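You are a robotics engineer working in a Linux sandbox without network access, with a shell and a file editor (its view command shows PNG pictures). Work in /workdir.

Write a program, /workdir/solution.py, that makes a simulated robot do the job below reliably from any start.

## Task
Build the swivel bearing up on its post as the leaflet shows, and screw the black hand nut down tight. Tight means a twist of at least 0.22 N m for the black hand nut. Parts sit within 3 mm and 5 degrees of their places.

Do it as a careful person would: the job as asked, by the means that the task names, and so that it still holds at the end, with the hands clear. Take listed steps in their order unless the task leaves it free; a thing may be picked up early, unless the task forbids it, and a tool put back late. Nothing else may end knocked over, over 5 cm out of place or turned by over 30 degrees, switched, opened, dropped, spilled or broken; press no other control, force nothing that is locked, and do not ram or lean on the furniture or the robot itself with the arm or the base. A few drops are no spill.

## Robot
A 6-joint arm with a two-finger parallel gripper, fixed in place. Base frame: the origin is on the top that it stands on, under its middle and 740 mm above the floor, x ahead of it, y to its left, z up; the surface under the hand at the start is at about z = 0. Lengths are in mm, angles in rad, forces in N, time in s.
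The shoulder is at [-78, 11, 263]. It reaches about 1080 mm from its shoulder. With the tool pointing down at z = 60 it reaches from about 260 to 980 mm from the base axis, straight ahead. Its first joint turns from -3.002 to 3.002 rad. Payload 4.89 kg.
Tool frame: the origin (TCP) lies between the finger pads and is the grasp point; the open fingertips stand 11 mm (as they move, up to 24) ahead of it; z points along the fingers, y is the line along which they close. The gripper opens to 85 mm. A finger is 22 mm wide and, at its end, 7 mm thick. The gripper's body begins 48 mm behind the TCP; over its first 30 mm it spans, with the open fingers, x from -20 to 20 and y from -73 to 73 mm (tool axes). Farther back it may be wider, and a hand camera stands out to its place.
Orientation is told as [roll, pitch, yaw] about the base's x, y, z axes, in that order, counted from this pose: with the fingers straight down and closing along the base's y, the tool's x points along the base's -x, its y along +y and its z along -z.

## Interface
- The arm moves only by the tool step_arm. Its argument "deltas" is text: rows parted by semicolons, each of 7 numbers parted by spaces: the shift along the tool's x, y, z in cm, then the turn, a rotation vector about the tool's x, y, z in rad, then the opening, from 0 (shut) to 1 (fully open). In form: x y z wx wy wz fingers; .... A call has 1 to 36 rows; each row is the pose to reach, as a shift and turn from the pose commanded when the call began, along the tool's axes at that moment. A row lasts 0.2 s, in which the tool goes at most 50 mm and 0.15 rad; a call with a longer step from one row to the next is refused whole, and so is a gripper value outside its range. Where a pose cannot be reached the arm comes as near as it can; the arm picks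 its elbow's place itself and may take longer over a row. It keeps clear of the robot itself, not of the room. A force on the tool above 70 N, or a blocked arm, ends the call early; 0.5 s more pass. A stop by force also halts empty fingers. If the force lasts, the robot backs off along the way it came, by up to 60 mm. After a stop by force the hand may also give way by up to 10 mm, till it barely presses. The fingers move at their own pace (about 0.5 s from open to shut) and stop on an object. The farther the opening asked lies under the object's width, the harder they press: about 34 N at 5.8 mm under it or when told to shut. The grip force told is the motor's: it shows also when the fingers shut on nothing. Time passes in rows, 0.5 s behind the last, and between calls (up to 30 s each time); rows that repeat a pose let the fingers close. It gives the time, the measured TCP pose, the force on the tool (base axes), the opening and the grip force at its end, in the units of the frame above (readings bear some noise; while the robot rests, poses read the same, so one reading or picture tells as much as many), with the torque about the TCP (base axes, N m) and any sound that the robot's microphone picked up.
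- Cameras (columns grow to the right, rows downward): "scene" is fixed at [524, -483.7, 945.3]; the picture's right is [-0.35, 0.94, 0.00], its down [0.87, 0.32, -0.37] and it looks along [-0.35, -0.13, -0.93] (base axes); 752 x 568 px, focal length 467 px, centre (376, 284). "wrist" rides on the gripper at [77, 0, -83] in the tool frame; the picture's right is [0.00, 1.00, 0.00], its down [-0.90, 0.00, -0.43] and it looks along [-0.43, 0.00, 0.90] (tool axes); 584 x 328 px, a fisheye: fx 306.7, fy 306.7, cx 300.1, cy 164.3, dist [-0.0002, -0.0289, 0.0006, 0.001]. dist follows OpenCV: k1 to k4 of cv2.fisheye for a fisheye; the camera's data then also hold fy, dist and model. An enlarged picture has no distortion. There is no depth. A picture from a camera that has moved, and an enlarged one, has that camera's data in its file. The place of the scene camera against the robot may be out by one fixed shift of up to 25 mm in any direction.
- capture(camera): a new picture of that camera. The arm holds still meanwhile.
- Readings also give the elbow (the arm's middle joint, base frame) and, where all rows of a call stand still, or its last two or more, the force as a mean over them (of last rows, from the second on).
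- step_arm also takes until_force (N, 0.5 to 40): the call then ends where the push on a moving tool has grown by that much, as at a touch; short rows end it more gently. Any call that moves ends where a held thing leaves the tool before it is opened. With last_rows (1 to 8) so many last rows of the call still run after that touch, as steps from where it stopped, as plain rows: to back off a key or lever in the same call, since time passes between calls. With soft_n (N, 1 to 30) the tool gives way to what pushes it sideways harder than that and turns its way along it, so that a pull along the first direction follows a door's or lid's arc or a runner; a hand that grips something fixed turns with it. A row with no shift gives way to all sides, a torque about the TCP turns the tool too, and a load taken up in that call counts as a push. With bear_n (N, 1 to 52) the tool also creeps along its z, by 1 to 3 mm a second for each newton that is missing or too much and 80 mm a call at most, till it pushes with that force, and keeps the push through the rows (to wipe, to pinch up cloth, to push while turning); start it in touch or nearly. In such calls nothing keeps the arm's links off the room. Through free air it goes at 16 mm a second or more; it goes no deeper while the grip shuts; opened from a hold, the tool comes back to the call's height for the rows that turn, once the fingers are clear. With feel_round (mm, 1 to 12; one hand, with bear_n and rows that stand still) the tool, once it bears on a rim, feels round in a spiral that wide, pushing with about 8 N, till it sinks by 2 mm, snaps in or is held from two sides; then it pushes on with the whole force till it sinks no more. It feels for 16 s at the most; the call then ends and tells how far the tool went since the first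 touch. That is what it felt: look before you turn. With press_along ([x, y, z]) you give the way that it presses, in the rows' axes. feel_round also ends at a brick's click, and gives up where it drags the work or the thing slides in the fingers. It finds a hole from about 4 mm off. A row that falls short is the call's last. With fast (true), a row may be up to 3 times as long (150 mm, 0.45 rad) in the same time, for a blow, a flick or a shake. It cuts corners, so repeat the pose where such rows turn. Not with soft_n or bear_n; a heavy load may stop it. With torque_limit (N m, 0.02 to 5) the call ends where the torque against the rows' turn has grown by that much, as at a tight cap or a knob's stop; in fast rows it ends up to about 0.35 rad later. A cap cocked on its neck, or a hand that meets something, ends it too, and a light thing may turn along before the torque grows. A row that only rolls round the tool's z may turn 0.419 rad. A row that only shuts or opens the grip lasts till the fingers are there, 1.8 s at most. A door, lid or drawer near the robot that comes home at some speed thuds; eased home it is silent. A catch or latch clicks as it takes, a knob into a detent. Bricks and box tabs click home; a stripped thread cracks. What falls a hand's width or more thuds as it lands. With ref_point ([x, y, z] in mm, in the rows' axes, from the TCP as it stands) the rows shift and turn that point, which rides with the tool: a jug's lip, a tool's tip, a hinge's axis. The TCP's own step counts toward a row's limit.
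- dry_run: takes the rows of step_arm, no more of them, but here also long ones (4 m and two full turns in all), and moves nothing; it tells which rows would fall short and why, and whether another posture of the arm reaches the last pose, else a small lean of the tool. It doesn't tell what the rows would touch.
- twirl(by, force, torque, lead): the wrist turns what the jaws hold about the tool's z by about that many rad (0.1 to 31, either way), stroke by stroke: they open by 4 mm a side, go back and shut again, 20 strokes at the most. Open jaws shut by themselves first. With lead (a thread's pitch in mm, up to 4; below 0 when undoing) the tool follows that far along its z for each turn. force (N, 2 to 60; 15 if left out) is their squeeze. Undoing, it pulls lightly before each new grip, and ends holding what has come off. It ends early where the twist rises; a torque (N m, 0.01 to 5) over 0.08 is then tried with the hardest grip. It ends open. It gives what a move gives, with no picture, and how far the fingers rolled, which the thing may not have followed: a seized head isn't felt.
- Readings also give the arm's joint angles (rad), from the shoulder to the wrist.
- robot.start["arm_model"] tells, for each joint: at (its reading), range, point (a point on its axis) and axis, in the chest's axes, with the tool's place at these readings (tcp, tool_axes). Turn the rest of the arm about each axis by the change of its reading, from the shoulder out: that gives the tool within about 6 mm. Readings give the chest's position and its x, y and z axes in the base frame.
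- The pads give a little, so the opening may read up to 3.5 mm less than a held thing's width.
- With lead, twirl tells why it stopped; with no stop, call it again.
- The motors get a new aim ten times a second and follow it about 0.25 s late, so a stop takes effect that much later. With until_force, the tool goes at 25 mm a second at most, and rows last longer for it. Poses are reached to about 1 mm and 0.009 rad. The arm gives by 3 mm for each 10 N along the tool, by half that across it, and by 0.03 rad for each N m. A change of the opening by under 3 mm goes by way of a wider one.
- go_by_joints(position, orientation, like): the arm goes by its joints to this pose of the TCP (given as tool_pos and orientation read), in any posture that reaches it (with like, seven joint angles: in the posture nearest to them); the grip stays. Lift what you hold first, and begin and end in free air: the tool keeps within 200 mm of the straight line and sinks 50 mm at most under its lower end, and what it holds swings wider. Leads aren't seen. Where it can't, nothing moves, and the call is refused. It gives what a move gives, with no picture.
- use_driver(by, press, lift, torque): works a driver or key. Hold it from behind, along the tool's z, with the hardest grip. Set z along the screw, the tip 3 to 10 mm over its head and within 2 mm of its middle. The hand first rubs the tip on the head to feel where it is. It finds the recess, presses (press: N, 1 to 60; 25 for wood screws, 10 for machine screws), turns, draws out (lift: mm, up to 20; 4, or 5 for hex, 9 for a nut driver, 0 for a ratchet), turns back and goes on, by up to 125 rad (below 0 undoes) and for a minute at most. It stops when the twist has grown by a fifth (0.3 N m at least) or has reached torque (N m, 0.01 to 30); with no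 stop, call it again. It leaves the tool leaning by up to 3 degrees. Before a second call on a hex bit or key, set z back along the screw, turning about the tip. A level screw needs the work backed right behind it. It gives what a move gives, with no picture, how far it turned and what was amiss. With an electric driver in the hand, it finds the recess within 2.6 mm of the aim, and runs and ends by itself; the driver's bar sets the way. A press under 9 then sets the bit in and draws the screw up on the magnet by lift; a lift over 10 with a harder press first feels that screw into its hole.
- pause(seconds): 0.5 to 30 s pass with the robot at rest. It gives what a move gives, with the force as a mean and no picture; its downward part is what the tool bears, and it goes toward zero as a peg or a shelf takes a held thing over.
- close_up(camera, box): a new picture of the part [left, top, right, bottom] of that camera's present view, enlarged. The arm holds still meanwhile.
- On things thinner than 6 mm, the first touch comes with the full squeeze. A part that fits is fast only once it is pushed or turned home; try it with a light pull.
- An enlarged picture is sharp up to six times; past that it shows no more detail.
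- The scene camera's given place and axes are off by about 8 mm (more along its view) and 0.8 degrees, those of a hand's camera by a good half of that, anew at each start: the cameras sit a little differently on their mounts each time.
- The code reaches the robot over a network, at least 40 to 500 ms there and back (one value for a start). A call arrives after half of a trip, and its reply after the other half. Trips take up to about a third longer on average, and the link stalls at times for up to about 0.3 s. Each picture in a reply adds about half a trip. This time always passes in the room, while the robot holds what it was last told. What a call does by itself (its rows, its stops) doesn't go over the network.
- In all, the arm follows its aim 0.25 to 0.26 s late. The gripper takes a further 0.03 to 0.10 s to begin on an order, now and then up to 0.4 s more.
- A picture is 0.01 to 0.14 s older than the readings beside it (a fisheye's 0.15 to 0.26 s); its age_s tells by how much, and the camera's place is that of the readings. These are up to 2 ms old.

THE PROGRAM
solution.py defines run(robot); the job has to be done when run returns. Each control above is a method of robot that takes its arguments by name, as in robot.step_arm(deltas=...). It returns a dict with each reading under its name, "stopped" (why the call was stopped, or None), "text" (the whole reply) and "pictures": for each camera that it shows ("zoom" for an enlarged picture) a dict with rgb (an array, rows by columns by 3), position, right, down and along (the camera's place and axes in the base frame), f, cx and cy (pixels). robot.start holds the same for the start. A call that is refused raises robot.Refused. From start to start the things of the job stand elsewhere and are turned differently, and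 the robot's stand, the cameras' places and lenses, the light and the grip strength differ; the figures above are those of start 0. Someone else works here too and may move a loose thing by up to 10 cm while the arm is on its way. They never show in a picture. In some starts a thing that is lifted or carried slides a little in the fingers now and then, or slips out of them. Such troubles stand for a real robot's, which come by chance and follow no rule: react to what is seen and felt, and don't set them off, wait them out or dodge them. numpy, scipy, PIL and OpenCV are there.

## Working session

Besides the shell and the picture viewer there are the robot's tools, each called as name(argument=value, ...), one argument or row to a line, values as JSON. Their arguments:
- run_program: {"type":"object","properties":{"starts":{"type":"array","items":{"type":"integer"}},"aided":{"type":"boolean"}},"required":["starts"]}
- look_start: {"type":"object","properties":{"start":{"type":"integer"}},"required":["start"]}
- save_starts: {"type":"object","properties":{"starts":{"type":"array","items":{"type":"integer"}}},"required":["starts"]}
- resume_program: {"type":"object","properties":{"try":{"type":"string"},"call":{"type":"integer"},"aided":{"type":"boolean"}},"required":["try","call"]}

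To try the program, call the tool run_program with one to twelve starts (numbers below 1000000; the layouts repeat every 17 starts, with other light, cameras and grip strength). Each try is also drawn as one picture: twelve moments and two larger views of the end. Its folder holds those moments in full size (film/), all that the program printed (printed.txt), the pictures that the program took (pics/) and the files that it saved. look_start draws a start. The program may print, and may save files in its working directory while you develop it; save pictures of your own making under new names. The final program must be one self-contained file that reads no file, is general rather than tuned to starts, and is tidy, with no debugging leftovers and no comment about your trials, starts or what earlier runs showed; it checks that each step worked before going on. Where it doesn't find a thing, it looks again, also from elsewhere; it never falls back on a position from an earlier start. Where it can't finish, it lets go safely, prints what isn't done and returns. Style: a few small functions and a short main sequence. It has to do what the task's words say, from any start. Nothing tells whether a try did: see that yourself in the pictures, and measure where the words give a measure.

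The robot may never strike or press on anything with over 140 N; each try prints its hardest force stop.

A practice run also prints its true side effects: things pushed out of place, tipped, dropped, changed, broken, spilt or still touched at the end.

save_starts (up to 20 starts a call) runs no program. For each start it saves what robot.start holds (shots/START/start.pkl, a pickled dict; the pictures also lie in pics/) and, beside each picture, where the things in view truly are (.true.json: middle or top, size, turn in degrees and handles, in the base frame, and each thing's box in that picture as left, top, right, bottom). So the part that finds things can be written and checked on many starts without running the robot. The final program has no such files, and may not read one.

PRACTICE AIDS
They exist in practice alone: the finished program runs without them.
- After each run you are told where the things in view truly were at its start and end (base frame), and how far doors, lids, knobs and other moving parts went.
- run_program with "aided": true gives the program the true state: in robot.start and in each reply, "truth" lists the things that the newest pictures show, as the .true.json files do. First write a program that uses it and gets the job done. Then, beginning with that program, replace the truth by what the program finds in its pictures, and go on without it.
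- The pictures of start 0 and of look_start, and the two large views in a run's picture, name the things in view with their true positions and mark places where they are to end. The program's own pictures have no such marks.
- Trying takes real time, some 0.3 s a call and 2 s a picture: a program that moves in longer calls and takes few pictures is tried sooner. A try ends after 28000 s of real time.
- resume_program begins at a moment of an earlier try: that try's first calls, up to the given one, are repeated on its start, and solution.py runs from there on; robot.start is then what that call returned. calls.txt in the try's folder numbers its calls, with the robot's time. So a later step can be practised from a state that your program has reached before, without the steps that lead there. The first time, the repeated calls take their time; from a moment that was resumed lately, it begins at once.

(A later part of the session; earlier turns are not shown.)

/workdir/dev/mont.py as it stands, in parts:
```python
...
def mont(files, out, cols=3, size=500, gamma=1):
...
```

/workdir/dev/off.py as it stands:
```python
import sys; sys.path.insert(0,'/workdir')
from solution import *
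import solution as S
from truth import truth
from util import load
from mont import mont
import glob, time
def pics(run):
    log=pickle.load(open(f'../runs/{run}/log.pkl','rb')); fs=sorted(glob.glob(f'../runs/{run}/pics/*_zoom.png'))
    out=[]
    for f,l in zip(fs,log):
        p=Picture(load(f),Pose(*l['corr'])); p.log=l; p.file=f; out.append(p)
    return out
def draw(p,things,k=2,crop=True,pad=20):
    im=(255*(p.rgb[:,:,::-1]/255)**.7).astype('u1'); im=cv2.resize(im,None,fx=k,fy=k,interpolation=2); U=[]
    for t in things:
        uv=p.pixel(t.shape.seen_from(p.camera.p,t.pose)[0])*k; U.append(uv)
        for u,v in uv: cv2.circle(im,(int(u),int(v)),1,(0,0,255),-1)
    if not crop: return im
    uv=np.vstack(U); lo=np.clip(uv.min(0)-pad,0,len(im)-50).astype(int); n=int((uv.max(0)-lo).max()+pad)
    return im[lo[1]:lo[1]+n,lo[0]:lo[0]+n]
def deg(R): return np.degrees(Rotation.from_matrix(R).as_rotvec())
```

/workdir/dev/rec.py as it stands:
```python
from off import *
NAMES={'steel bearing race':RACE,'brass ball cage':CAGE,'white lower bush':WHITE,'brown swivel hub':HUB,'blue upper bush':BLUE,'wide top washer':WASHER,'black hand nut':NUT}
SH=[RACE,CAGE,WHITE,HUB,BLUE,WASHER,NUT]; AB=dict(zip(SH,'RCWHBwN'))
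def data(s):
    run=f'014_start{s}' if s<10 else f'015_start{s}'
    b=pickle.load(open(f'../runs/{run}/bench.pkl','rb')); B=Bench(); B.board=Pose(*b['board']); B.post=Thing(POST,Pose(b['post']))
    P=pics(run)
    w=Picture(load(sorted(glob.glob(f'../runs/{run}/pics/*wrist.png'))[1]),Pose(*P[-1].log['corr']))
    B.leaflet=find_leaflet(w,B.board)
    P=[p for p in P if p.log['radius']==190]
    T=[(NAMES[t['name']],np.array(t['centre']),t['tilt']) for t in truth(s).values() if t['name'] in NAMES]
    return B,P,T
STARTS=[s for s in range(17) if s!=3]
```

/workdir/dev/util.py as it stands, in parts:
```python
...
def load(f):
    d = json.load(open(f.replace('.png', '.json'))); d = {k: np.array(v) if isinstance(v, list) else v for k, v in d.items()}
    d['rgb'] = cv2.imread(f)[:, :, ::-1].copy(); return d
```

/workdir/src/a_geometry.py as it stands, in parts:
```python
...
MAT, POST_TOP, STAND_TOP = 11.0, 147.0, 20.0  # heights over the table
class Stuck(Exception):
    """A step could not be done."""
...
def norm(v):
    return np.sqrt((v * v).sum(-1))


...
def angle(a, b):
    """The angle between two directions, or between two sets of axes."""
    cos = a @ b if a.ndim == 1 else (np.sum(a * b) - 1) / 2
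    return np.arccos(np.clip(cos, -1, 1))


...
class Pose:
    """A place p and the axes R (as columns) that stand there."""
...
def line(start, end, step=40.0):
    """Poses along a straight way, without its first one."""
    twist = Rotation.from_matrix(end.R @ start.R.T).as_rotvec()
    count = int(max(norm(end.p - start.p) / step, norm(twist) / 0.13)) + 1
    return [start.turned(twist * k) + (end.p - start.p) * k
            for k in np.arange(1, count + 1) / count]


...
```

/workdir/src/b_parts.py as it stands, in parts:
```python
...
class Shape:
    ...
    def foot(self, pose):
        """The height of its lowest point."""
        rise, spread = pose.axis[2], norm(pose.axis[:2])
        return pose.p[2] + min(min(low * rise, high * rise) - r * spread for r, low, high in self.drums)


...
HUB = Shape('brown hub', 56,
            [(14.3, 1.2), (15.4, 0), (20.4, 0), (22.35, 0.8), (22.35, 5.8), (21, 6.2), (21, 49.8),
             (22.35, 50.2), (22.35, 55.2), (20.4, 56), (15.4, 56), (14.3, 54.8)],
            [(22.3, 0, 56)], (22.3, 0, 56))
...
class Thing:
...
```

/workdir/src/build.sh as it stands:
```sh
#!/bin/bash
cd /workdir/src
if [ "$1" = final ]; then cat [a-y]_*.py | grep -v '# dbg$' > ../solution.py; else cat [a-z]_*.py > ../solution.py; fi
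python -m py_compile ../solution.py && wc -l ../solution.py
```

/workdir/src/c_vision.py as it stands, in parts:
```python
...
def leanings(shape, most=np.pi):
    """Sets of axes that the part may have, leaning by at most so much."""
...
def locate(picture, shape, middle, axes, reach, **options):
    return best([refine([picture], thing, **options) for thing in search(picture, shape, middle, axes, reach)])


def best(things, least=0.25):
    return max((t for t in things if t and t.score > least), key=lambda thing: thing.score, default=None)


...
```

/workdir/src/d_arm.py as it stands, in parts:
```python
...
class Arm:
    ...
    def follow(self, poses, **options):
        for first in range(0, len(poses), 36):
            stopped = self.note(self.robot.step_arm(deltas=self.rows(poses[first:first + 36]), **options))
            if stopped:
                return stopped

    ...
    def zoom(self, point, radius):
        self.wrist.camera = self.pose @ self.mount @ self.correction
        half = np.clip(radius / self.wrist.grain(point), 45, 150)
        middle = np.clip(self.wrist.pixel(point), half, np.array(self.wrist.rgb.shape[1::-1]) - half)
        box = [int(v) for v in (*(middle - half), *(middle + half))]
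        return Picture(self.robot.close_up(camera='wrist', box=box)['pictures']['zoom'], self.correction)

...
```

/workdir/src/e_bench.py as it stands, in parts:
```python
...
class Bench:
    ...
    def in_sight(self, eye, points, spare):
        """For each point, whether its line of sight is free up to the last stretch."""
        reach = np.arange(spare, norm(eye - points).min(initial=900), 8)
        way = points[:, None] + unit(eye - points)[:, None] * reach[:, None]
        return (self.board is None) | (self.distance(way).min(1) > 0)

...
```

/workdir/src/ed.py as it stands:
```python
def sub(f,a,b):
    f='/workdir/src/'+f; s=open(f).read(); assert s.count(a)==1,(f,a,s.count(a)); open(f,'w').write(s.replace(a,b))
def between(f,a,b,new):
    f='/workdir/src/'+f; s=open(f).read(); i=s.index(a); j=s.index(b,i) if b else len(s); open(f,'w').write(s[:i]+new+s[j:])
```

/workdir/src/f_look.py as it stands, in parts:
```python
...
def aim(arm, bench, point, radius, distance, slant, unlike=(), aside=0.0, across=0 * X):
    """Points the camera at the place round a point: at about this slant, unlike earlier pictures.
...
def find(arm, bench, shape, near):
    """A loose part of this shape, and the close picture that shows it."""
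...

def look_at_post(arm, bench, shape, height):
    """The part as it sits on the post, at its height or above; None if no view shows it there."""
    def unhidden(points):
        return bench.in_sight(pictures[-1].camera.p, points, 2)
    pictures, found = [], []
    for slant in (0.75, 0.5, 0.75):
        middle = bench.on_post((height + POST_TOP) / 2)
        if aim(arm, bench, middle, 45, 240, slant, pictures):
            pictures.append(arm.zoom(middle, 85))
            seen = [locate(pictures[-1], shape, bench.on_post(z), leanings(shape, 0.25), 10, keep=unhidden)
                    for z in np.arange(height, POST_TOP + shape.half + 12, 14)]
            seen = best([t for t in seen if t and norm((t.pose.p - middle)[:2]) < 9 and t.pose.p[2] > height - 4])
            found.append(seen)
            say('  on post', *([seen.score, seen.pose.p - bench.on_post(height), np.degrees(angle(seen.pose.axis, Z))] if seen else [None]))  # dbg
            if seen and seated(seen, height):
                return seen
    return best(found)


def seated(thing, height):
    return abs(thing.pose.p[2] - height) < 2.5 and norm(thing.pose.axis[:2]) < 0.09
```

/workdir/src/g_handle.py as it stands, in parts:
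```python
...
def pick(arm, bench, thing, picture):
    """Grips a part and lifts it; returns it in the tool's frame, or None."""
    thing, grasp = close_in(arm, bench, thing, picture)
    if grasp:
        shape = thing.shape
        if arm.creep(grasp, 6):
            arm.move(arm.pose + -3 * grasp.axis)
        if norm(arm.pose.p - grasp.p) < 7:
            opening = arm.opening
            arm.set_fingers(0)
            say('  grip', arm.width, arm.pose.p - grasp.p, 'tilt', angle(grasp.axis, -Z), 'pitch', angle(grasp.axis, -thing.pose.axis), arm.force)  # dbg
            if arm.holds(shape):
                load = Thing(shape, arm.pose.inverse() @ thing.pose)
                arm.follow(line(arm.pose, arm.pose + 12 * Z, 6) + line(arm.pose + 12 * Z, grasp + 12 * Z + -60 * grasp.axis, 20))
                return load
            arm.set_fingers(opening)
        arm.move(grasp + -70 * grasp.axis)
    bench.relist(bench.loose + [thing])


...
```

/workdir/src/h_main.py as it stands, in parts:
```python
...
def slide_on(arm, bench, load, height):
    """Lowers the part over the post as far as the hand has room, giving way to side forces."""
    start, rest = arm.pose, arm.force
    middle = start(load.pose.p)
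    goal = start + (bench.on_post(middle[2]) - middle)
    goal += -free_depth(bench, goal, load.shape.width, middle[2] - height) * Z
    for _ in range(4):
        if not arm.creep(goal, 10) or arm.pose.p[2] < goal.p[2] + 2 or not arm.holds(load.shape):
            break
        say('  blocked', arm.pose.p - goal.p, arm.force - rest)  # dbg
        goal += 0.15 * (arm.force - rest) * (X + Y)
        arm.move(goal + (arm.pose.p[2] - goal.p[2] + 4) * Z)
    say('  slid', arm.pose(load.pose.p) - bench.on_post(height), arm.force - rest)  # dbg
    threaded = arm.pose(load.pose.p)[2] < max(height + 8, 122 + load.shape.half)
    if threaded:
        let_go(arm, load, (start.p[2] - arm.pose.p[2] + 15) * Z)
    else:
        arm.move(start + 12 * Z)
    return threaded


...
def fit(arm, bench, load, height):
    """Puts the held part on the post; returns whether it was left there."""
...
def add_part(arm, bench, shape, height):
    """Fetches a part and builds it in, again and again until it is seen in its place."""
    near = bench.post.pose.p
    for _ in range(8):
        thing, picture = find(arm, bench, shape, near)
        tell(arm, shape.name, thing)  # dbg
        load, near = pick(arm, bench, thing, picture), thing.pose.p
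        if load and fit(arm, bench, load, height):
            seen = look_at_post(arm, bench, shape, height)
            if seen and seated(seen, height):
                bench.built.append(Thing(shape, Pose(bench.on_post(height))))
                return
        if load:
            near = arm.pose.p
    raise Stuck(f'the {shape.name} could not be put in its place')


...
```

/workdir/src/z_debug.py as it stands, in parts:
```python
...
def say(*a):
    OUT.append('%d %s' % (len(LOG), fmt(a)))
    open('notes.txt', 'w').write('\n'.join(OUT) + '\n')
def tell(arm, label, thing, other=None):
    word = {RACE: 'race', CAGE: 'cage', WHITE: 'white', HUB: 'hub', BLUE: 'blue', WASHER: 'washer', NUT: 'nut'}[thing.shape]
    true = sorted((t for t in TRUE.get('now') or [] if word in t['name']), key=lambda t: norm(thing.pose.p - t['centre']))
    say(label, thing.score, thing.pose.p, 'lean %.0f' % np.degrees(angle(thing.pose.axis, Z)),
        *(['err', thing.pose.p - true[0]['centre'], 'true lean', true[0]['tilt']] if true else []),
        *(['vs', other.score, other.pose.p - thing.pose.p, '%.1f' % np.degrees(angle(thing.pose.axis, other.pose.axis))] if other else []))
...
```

```bash
cd /workdir; cat runs/017_start1/notes.txt
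```

```text
5 POST 0.71 [469.0 -259.4 79.0] [-1.7 2.6 -4.7] [0.30 0.03 -0.33]
12 steel race 0.64 [442.0 -380.7 12.0] lean 0 err [-1.0 -0.7 -3.0] true lean 0
13   near 0.72 [442.0 -379.6 14.2] lean 0 err [-0.98 0.44 -0.81] true lean 0 vs 0.80 [0.01 -0.03 -0.11] 0.6
13   grip 48.30 [0.38 0.46 -0.03] tilt 0.00 pitch 0.01 [0.70 0.40 0.80]
14   hand 0.76 [467.1 -259.7 169.8] lean 1 err [-0.9 0.3 -1.2] true lean 0 vs 1.00 [0.52 -0.09 0.68] 0.4
14   stop stopped in row 9: the force on the tool changed by as much as was aske [470.5 -258.8 152.9] [-1.3 -2.6 0.7] 48.30
14   blocked [0.7 0.2 49.7] [-2.5 -2.7 1.2]
14   slid [-0.5 -0.4 39.2] [-0.9 0.2 -1.5]
15   on post 0.75 [-0.5 -1.5 -2.3] 0.99
16 brass ball cage 0.78 [361.2 -384.7 13.9] lean 0 err [-0.8 0.3 -2.1] true lean 0
17   near 0.76 [361.2 -384.2 14.8] lean 1 err [-0.8 0.8 -1.2] true lean 0 vs 0.85 [-0.48 -0.21 -0.87] 0.7
17   grip 47.50 [0.11 -0.39 0.33] tilt 0.00 pitch 0.01 [-0.60 0.60 -0.40]
18   hand 0.78 [469.8 -258.9 169.6] lean 1 err [-1.2 0.1 -2.4] true lean 0 vs 1.00 [1.0 0.4 1.5] 1.0
18   slid [-0.5 -0.3 28.9] [0.60 0.10 0.20]
19   on post 0.79 [0.1 -0.5 -1.8] 0.26
20 steel race 0.65 [779.0 -195.2 10.2] lean 19 err [0.0 -0.2 -1.8] true lean 20
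21   near 0.70 [778.6 -194.6 11.6] lean 20 err [-0.38 0.45 -0.44] true lean 20 vs 0.82 [-0.8 -0.0 -1.2] 1.1
21   grip 49.50 [0.2 -1.3 -0.7] tilt 0.15 pitch 0.20 [0.80 -0.30 0.70]
22   hand 0.73 [466.8 -260.3 172.4] lean 1 err [-1.2 0.7 -1.6] true lean 1 vs 1.00 [1.4 0.7 0.6] 0.4
22   slid [0.8 -0.4 25.9] [4.3 -4.5 1.9]
23   on post 0.75 [-0.1 -1.4 -2.2] 1.02
24 white lower bush 0.66 [332.3 -316.9 18.2] lean 1 err [-1.7 -0.9 -2.8] true lean 0
25   near 0.70 [332.7 -315.6 20.4] lean 1 err [-1.3 0.4 -0.6] true lean 0 vs 0.84 [-0.39 -0.17 -1.00] 0.4
25   grip 27.40 [0.3 1.3 -0.3] tilt 0.00 pitch 0.01 [0.20 0.70 1.00]
26   hand 0.62 [468.0 -258.3 176.2] lean 1 err [-1.0 -0.3 -1.8] true lean 1 vs 1.00 [1.7 -0.8 0.2] 1.1
26   slid [0.2 -0.3 8.6] [0.20 0.40 0.00]
27   on post 0.75 [-0.12 -0.05 -0.54] 0.40
28 brown hub 0.54 [580.6 -200.1 42.0] lean 0 err [-3.4 4.9 3.0] true lean 0
29   near 0.60 [582.6 -204.1 38.7] lean 1 err [-1.4 0.9 -0.3] true lean 0 vs 0.67 [-0.2 0.4 1.7] 0.5
29   grip 43.90 [-0.2 1.1 -0.6] tilt 0.00 pitch 0.01 [1.2 0.4 -0.1]
30   hand 0.71 [467.6 -259.4 195.7] lean 1 err [-1.4 1.6 -0.3] true lean 1 vs 1.00 [1.2 -0.4 -0.3] 0.9
30   slid [0.56 0.66 0.93] [-1.4 -1.3 4.3]
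31   on post 0.66 [0.8 4.5 4.8] 1.44
32   on post 0.67 [1.8 -1.2 3.1] 0.58
33   on post 0.66 [-2.5 -6.9 6.2] 3.85
```

```bash
cd /workdir/dev; cat > t.py <<'EOF'
from rec import *
P=pics('017_start1'); b=pickle.load(open('../runs/017_start1/bench.pkl','rb')); post=b['post']
ims=[]
for k in (30,31,32):
    ims.append(draw(P[k],[Thing(HUB,Pose(post*(X+Y)+97*Z))],2,True,60))
for k in (12,13,29): ims.append(cv2.imread(P[k].file))
mont(ims,'/workdir/pics/m.png',3,620)
EOF
python3 t.py
```

```text
(no output)
```

View /workdir/pics/m.png

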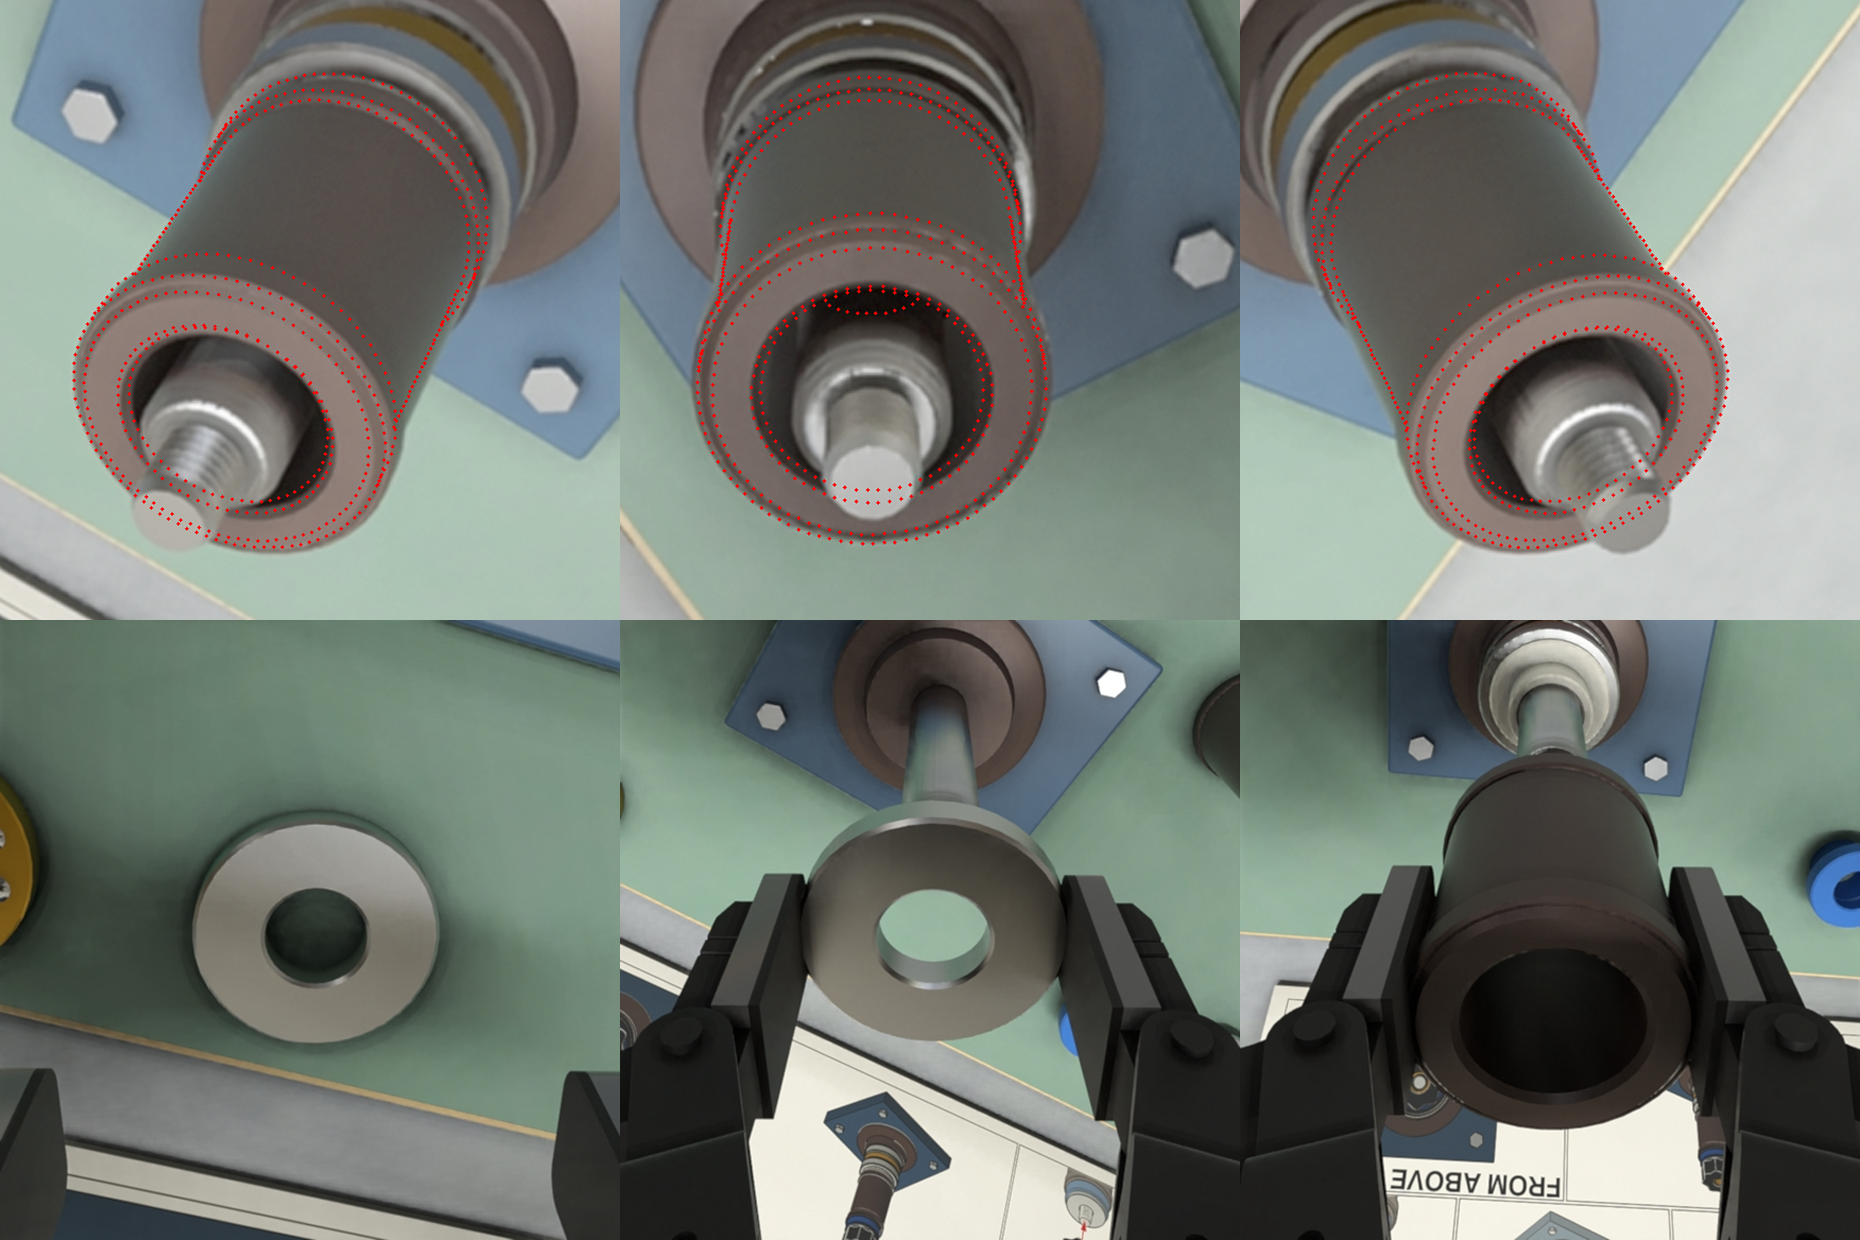

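```bash
cd /workdir/src; python3 - <<'EOF'
from ed import *
between('f_look.py','def look_at_post','def seated','''def look_at_post(arm, bench, shape, height):
    """The part as it sits on the post, at its height or above, and the picture; None if no view shows it."""
    def unhidden(points):
        return bench.in_sight(pictures[-1].camera.p, points, 2)
    pictures, found, middle = [], None, bench.on_post((height + POST_TOP) / 2)
    for slant in (0.75, 0.5, 0.75):
        if aim(arm, bench, middle, 45, 240, slant, pictures):
            pictures.append(arm.zoom(middle, 85))
            seen = [locate(pictures[-1], shape, bench.on_post(z), leanings(shape, 0.25), 10, keep=unhidden)
                    for z in np.arange(height, POST_TOP + shape.half + 12, 14)]
            for thing in filter(None, seen):  # move it along the line of sight to the post's axis
                ray = thing.pose.p - pictures[-1].camera.p
                thing.pose += ray * np.clip((middle - thing.pose.p)[:2] @ ray[:2] / (ray[:2] @ ray[:2]), -0.05, 0.05)
            seen = best([t for t in seen if t and norm((t.pose.p - middle)[:2]) < 7 and t.pose.p[2] > height - 4], 0.35)
            say('  on post', *([seen.score, seen.pose.p - bench.on_post(height), np.degrees(angle(seen.pose.axis, Z))] if seen else [None]))  # dbg
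            found = (seen, pictures[-1]) if seen else found
            if seen and seated(seen, height):
                break
    return found


''')
sub('g_handle.py','''                arm.follow(line(arm.pose, arm.pose + 12 * Z, 6) + line(arm.pose + 12 * Z, grasp + 12 * Z + -60 * grasp.axis, 20))
''','''                threaded = norm((thing.pose.p - bench.post.pose.p)[:2]) < 10
                up = arm.pose + (12 + threaded * (POST_TOP - shape.foot(thing.pose))) * Z
                arm.follow(line(arm.pose, up, 6) + line(up, up + -60 * up.axis, 20))
''')
sub('h_main.py','''    threaded = arm.pose(load.pose.p)[2] < max(height + 8, 122 + load.shape.half)
''','''    threaded = arm.pose.p[2] < goal.p[2] + 6
''')
between('h_main.py','    near = bench.post.pose.p\n','    raise Stuck(f\'the {shape.name} could','''    near, on_post = bench.post.pose.p, None
    for _ in range(8):
        thing, picture = on_post or find(arm, bench, shape, near)
        tell(arm, shape.name, thing)  # dbg
        load = pick(arm, bench, thing, picture)
        placed = load and fit(arm, bench, load, height)
        near = arm.pose.p
        on_post = (placed or on_post or near[2] > 100 and norm((near - bench.post.pose.p)[:2]) < 50) and look_at_post(arm, bench, shape, height)
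        if on_post and seated(on_post[0], height):
            bench.built.append(Thing(shape, Pose(bench.on_post(height))))
            return
''')
EOF
./build.sh
```

```text
1155 ../solution.py
```

run_program(
  starts=[2,4,5,6],
  aided=true,
)

```text
start 2: the program ran to its end; ended at 644 s after 222 calls; force stops 0; side effects: none; picture: runs/018_start2/film.png
truly, at the start (base frame, mm): steel bearing race middle [429.0, -237.0, 15.0], turned 57.0 degrees; brass ball cage middle [230.0, -246.0, 16.0], turned -82.0 degrees; steel bearing race middle [739.0, -273.0, 14.0], turned 12.0 degrees; white lower bush middle [312.0, -216.0, 21.0], turned 19.0 degrees; brown swivel hub middle [652.0, 12.0, 28.0], turned 72.0 degrees; blue upper bush middle [545.0, -200.0, 23.0], turned -177.0 degrees; wide top washer middle [690.0, -195.0, 22.0], turned 0.0 degrees; black hand nut middle [364.0, -6.0, 14.0], turned -140.0 degrees; swivel leaflet middle [438.0, -423.0, 133.0], turned 179.0 degrees; swivel post middle [470.0, -110.0, 79.0], turned -180.0 degrees; swivel job board middle [470.0, -145.0, 13.0], turned -180.0 degrees
truly, at the end (base frame, mm): steel bearing race middle [470.0, -110.0, 45.0], turned 78.0 degrees; brass ball cage middle [470.0, -110.0, 53.0], turned -25.0 degrees; steel bearing race middle [470.0, -110.0, 62.0], turned 16.0 degrees; brown swivel hub middle [470.0, -110.0, 98.0], turned 49.0 degrees; blue upper bush middle [470.0, -109.0, 122.0], turned 178.0 degrees; wide top washer middle [470.0, -109.0, 135.0], turned 2.0 degrees; black hand nut middle [470.0, -110.0, 145.0], turned -152.0 degrees; swivel post middle [470.0, -110.0, 79.0], turned -180.0 degrees; swivel job board middle [470.0, -145.0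, 13.0], turned 180.0 degrees; swivel leaflet middle [438.0, -423.0, 133.0], turned 179.0 degrees
The bearing is built and the nut is tight.
cpu 190 calls 222 pics 45 t 643.7

start 4: the program ran to its end; ended at 645 s after 226 calls; force stops 0; side effects: none; picture: runs/018_start4/film.png
truly, at the start (base frame, mm): steel bearing race middle [681.0, -57.0, 11.0], turned -167.0 degrees; brass ball cage middle [209.0, -291.0, 16.0], turned -87.0 degrees; steel bearing race middle [773.0, -132.0, 14.0], turned 138.0 degrees; white lower bush middle [390.0, -53.0, 16.0], turned 136.0 degrees; brown swivel hub middle [820.0, -290.0, 21.0], turned 90.0 degrees; blue upper bush middle [529.0, -285.0, 23.0], turned 99.0 degrees; wide top washer middle [690.0, -245.0, 22.0], turned 0.0 degrees; black hand nut middle [275.0, -202.0, 19.0], turned -10.0 degrees; swivel leaflet middle [516.0, -472.0, 133.0], turned -178.0 degrees; swivel job board middle [470.0, -195.0, 13.0], turned 180.0 degrees; swivel post middle [470.0, -160.0, 79.0], turned 180.0 degrees
truly, at the end (base frame, mm): steel bearing race middle [470.0, -160.0, 62.0], turned 163.0 degrees; brass ball cage middle [470.0, -160.0, 53.0], turned -41.0 degrees; steel bearing race middle [470.0, -160.0, 45.0], turned 107.0 degrees; white lower bush middle [470.0, -160.0, 76.0], turned 98.0 degrees; brown swivel hub middle [469.0, -160.0, 98.0], turned -30.0 degrees; blue upper bush middle [470.0, -160.0, 122.0], turned 108.0 degrees; wide top washer middle [470.0, -160.0, 135.0], turned -7.0 degrees; black hand nut middle [470.0, -160.0, 145.0], turned 18.0 degrees; swivel post middle [470.0, -160.0, 79.0], turned 180.0 degrees; swivel job board middle [470.0, -195.0, 13.0], turned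 180.0 degrees; swivel leaflet middle [516.0, -472.0, 133.0], turned -178.0 degrees
The bearing is built and the nut is tight.
cpu 194 calls 226 pics 45 t 644.6

start 5: the program ran to its end; ended at 693 s after 321 calls; force stops 1, the hardest at 70 N; side effects: none; picture: runs/018_start5/film.png
truly, at the start (base frame, mm): steel bearing race middle [665.0, -172.0, 15.0], turned -75.0 degrees; brass ball cage middle [205.0, -162.0, 16.0], turned 86.0 degrees; steel bearing race middle [494.0, -233.0, 15.0], turned -31.0 degrees; white lower bush middle [185.0, -89.0, 10.0], turned -169.0 degrees; brown swivel hub middle [376.0, -93.0, 33.0], turned -152.0 degrees; blue upper bush middle [93.0, -332.0, 23.0], turned -118.0 degrees; wide top washer middle [590.0, -295.0, 22.0], turned 0.0 degrees; black hand nut middle [384.0, -375.0, 17.0], turned -112.0 degrees
truly, at the end (base frame, mm): steel bearing race middle [370.0, -210.0, 45.0], turned -109.0 degrees; brass ball cage middle [221.0, -225.0, 16.0], turned 91.0 degrees; steel bearing race middle [494.0, -233.0, 15.0], turned -31.0 degrees; white lower bush middle [185.0, -89.0, 10.0], turned -169.0 degrees; brown swivel hub middle [376.0, -93.0, 33.0], turned -152.0 degrees; blue upper bush middle [93.0, -332.0, 23.0], turned -118.0 degrees; wide top washer middle [590.0, -295.0, 22.0], turned 0.0 degrees; black hand nut middle [384.0, -375.0, 17.0], turned -112.0 degrees; swivel post middle [370.0, -210.0, 79.0], turned 180.0 degrees; swivel job board middle [370.0, -245.0, 13.0], turned -180.0 degrees; swivel leaflet middle [445.0, -524.0, 133.0], turned -179.0 degrees
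Stopped: the brass ball cage could not be put in its place. Not done: brass ball cage, steel race, white lower bush, brown hub, blue upper bush, washer, black hand nut
cpu 482 calls 321 pics 44 t 692.9

start 6: the program ran to its end; ended at 676 s after 218 calls; force stops 0; side effects: none; picture: runs/018_start6/film.png
truly, at the start (base frame, mm): steel bearing race middle [416.0, -396.0, 15.0], turned -66.0 degrees; brass ball cage middle [184.0, -220.0, 16.0], turned -129.0 degrees; steel bearing race middle [599.0, -162.0, 12.0], turned 153.0 degrees; white lower bush middle [191.0, -146.0, 10.0], turned 173.0 degrees; brown swivel hub middle [731.0, -229.0, 21.0], turned -90.0 degrees; blue upper bush middle [294.0, -370.0, 23.0], turned -89.0 degrees; wide top washer middle [590.0, -345.0, 22.0], turned 0.0 degrees; black hand nut middle [185.0, -357.0, 19.0], turned 87.0 degrees; swivel leaflet middle [347.0, -561.0, 133.0], turned 179.0 degrees; swivel job board middle [370.0, -295.0, 13.0], turned 180.0 degrees; swivel post middle [370.0, -260.0, 79.0], turned 180.0 degrees
truly, at the end (base frame, mm): steel bearing race middle [370.0, -260.0, 45.0], turned -59.0 degrees; brass ball cage middle [370.0, -260.0, 53.0], turned -88.0 degrees; steel bearing race middle [370.0, -260.0, 62.0], turned 123.0 degrees; white lower bush middle [370.0, -260.0, 76.0], turned -172.0 degrees; brown swivel hub middle [370.0, -260.0, 98.0], turned -90.0 degrees; blue upper bush middle [370.0, -260.0, 122.0], turned -77.0 degrees; wide top washer middle [370.0, -261.0, 135.0], turned -18.0 degrees; black hand nut middle [370.0, -260.0, 145.0], turned 118.0 degrees; swivel post middle [370.0, -260.0, 79.0], turned 180.0 degrees; swivel job board middle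 [370.0, -295.0, 13.0], turned 180.0 degrees; swivel leaflet middle [347.0, -561.0, 133.0], turned 179.0 degrees
The bearing is built and the nut is tight.
cpu 193 calls 218 pics 43 t 675.2
```

```bash
cd /workdir; cat runs/018_start2/notes.txt | cut -c1-420
```

```text
5 POST 0.71 [470.4 -111.4 79.0] [-4.8 -1.3 11.7] [-0.41 -0.08 0.07]
12 steel race 0.64 [429.8 -238.6 14.1] lean 1 err [0.8 -1.6 -0.9] true lean 0
13   near 0.70 [429.1 -238.4 13.0] lean 1 err [0.1 -1.4 -2.0] true lean 0 vs 0.81 [0.30 0.20 0.90] 0.4
13   grip 48.50 [-1.1 -0.2 0.3] tilt 0.00 pitch 0.01 [-0.70 0.10 0.30]
14   hand 0.78 [470.9 -113.6 172.7] lean 0 err [-0.1 -1.6 -1.3] true lean 0 vs 1.00 [-0.6 1.0 -1.1] 0.7
14   slid [-0.0 0.1 38.6] [0.10 -0.50 0.30]
15   on post 0.74 [0.41 0.01 -0.92] 0.16
16 brass ball cage 0.78 [230.6 -247.4 14.1] lean 0 err [0.6 -1.4 -1.9] true lean 0
17   near 0.80 [230.6 -247.3 14.2] lean 0 err [0.6 -1.3 -1.8] true lean 0 vs 0.85 [-0.06 0.04 -0.14] 0.2
17   grip 47.80 [-0.15 0.67 -0.20] tilt 0.00 pitch 0.01 [0.00 -0.50 0.60]
18   hand 0.77 [470.9 -111.9 169.7] lean 0 err [0.9 -1.9 -2.3] true lean 0 vs 1.00 [0.1 1.4 0.6] 0.4
18   slid [0.4 -0.3 30.9] [1.3 0.7 1.2]
19   on post 0.80 [0.4 0.0 -1.7] 0.52
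20 steel race 0.63 [739.4 -274.5 12.8] lean 27 err [0.4 -1.5 -1.2] true lean 27
21   near 0.68 [739.5 -273.8 14.0] lean 27 err [0.49 -0.80 -0.02] true lean 27 vs 0.77 [0.09 -0.11 -0.92] 0.3
21   grip 48.30 [-0.81 -0.44 0.72] tilt 0.28 pitch 0.20 [1.7 -1.9 2.4]
22   hand 0.74 [470.2 -112.0 170.5] lean 0 err [0.2 -2.0 -1.5] true lean 0 vs 1.00 [0.3 0.3 1.3] 0.2
22   slid [0.2 -1.0 20.4] [-1.00 -0.10 -0.60]
23   on post 0.77 [0.04 0.00 -0.37] 0.36
24 white lower bush 0.72 [311.7 -218.0 19.2] lean 1 err [-0.3 -2.0 -1.8] true lean 0
25   near 0.78 [312.3 -217.7 20.2] lean 0 err [0.3 -1.7 -0.8] true lean 0 vs 0.87 [-0.05 -0.14 -0.48] 0.2
25   grip 28.10 [-0.63 0.16 0.96] tilt 0.00 pitch 0.01 [0.5 -1.1 0.7]
26   hand 0.67 [470.8 -112.3 175.9] lean 1 err [0.8 -2.3 -1.1] true lean 1 vs 1.00 [-0.1 1.0 -0.4] 0.4
26   slid [-0.3 -0.3 6.4] [-0.30 -0.10 -0.90]
27   on post 0.73 [0.25 0.00 -0.91] 0.46
28 brown hub 0.66 [651.4 13.4 30.0] lean 0 err [-0.6 1.4 2.0] true lean 0
29   near 0.67 [652.2 11.4 28.1] lean 1 err [0.16 -0.56 0.14] true lean 0 vs 0.72 [-0.1 0.5 1.3] 0.3
29   grip 44.00 [-0.36 0.46 -0.25] tilt 0.00 pitch 0.01 [-0.30 0.20 0.50]
30   hand 0.69 [472.5 -111.9 195.0] lean 1 err [0.47 -0.88 -0.02] true lean 1 vs 1.00 [-0.34 -0.53 0.17] 0.4
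30   stop stopped in row 23: the force on the tool changed by as much as was ask [470.3 -111.1 119.4] [-0.40 0.20 0.00] 44.00
30   slid [0.25 0.14 0.87] [0.20 1.00 0.30]
31   on post 0.68 [0.36 0.01 -0.98] 1.51
32 blue upper bush 0.70 [545.3 -201.5 21.9] lean 0 err [0.3 -1.5 -1.1] true lean 0
33   near 0.75 [545.5 -201.4 22.1] lean 0 err [0.5 -1.4 -0.9] true lean 0 vs 0.87 [0.17 0.15 0.18] 0.3
33   grip 40.90 [-0.24 -0.83 0.18] tilt 0.00 pitch 0.00 [0.50 0.40 0.70]
34   hand 0.72 [471.5 -112.5 177.8] lean 0 err [0.5 -1.5 -1.2] true lean 0 vs 1.00 [-0.77 0.35 0.24] 0.4
34   slid [0.1 0.5 2.0] [0.7 0.3 1.5]
35   on post 0.81 [0.12 0.00 -0.57] 0.11
36 washer 0.75 [690.6 -198.0 17.4] lean 2 err [0.6 -3.0 -4.6] true lean 0
37   near 0.78 [690.5 -196.9 19.4] lean 1 err [0.5 -1.9 -2.6] true lean 0 vs 0.82 [-0.06 -0.02 -0.02] 0.1
37   grip 36.30 [-0.03 -0.33 -0.01] tilt 0.00 pitch 0.01 [-1.6 0.6 -0.1]
38   hand 0.71 [472.5 -110.2 170.9] lean 3 err [0.5 -1.2 -1.1] true lean 3 vs 1.00 [-1.0 -0.3 -1.7] 2.9
38   slid [0.2 0.4 8.1] [0.6 1.1 0.2]
39   on post 0.78 [0.15 0.00 -0.51] 1.29
40 black hand nut 0.76 [361.3 -10.4 8.3] lean 29 err [-2.7 -4.4 -5.7] true lean 21
41   near 0.70 [364.7 -7.4 13.4] lean 160 err [0.7 -1.4 -0.6] true lean 21 vs 0.75 [0.08 0.39 0.29] 0.6
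42   near 0.77 [364.6 -7.3 13.8] lean 21 err [0.6 -1.3 -0.2] true lean 21 vs 0.77 [-0.0 0.3 -2.0] 5.2
43   near 0.75 [364.6 -7.3 13.8] lean 21 err [0.6 -1.3 -0.2] true lean 21 vs 0.72 [-0.34 0.26 0.37] 0.9
43   grip 38.80 [-1.0 -0.7 0.6] tilt 0.37 pitch 0.00 [-0.1 -0.3 1.1]
44   hand 0.71 [471.1 -112.1 174.3] lean 2 err [0.1 -1.1 -0.7] true lean 1 vs 1.00 [0.63 0.95 0.29] 1.8
44   stop stopped in row 5: the force on the tool changed by as much as was aske [469.5 -111.2 171.2] [0.50 0.50 -0.20] 38.80
44   nut touch [0.1 0.1 8.4] [0.50 0.50 -0.20]
44     , 0.0, -0.7] | mean force: [0.07, 0.1, -0.04] | wrist_torque: [0.03, -0.04, -0.02] | width: 57.7 | grasp_force: 0.2 | joint angles: [-0.595, 0.056, 0.0, 2.311, 2.379, 1.552, 2.576] | elbow: [85.4, -9.8, 687.1] | chest position: [-0.0, 0.1, 263.1] | chest axes: [[1.0, 0.0, 0.0], [0.0, 1.0, 0.0], [0.0, 0.0, 1.0]] | fingers rolled: 17.453 | strokes: 7
44   twirl [-0.9 1.6 22.2] [-0.60 0.00 -0.70]
44     [0.01, 0.0, 0.02] | width: 57.7 | grasp_force: 0.0 | joint angles: [-0.59, 0.066, 0.0, 2.311, 2.389, 1.559, -0.298] | elbow: [86.9, -8.8, 684.3] | chest position: [-0.0, 0.1, 263.1] | chest axes: [[1.0, 0.0, 0.0], [0.0, 1.0, 0.0], [0.0, 0.0, 1.0]] | fingers rolled: 13.491 | strokes: 7 | stopped: the twist at the wrist rose to the torque asked for
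44   stop the twist at the wrist rose to the torque asked for [470.5 -110.2 163.2] [-1.00 -0.30 0.30] 57.70
44   twirl [0.1 1.2 19.2] [-1.00 -0.30 0.30]
45   on post 0.74 [0.16 0.31 -0.07] 0.04
```

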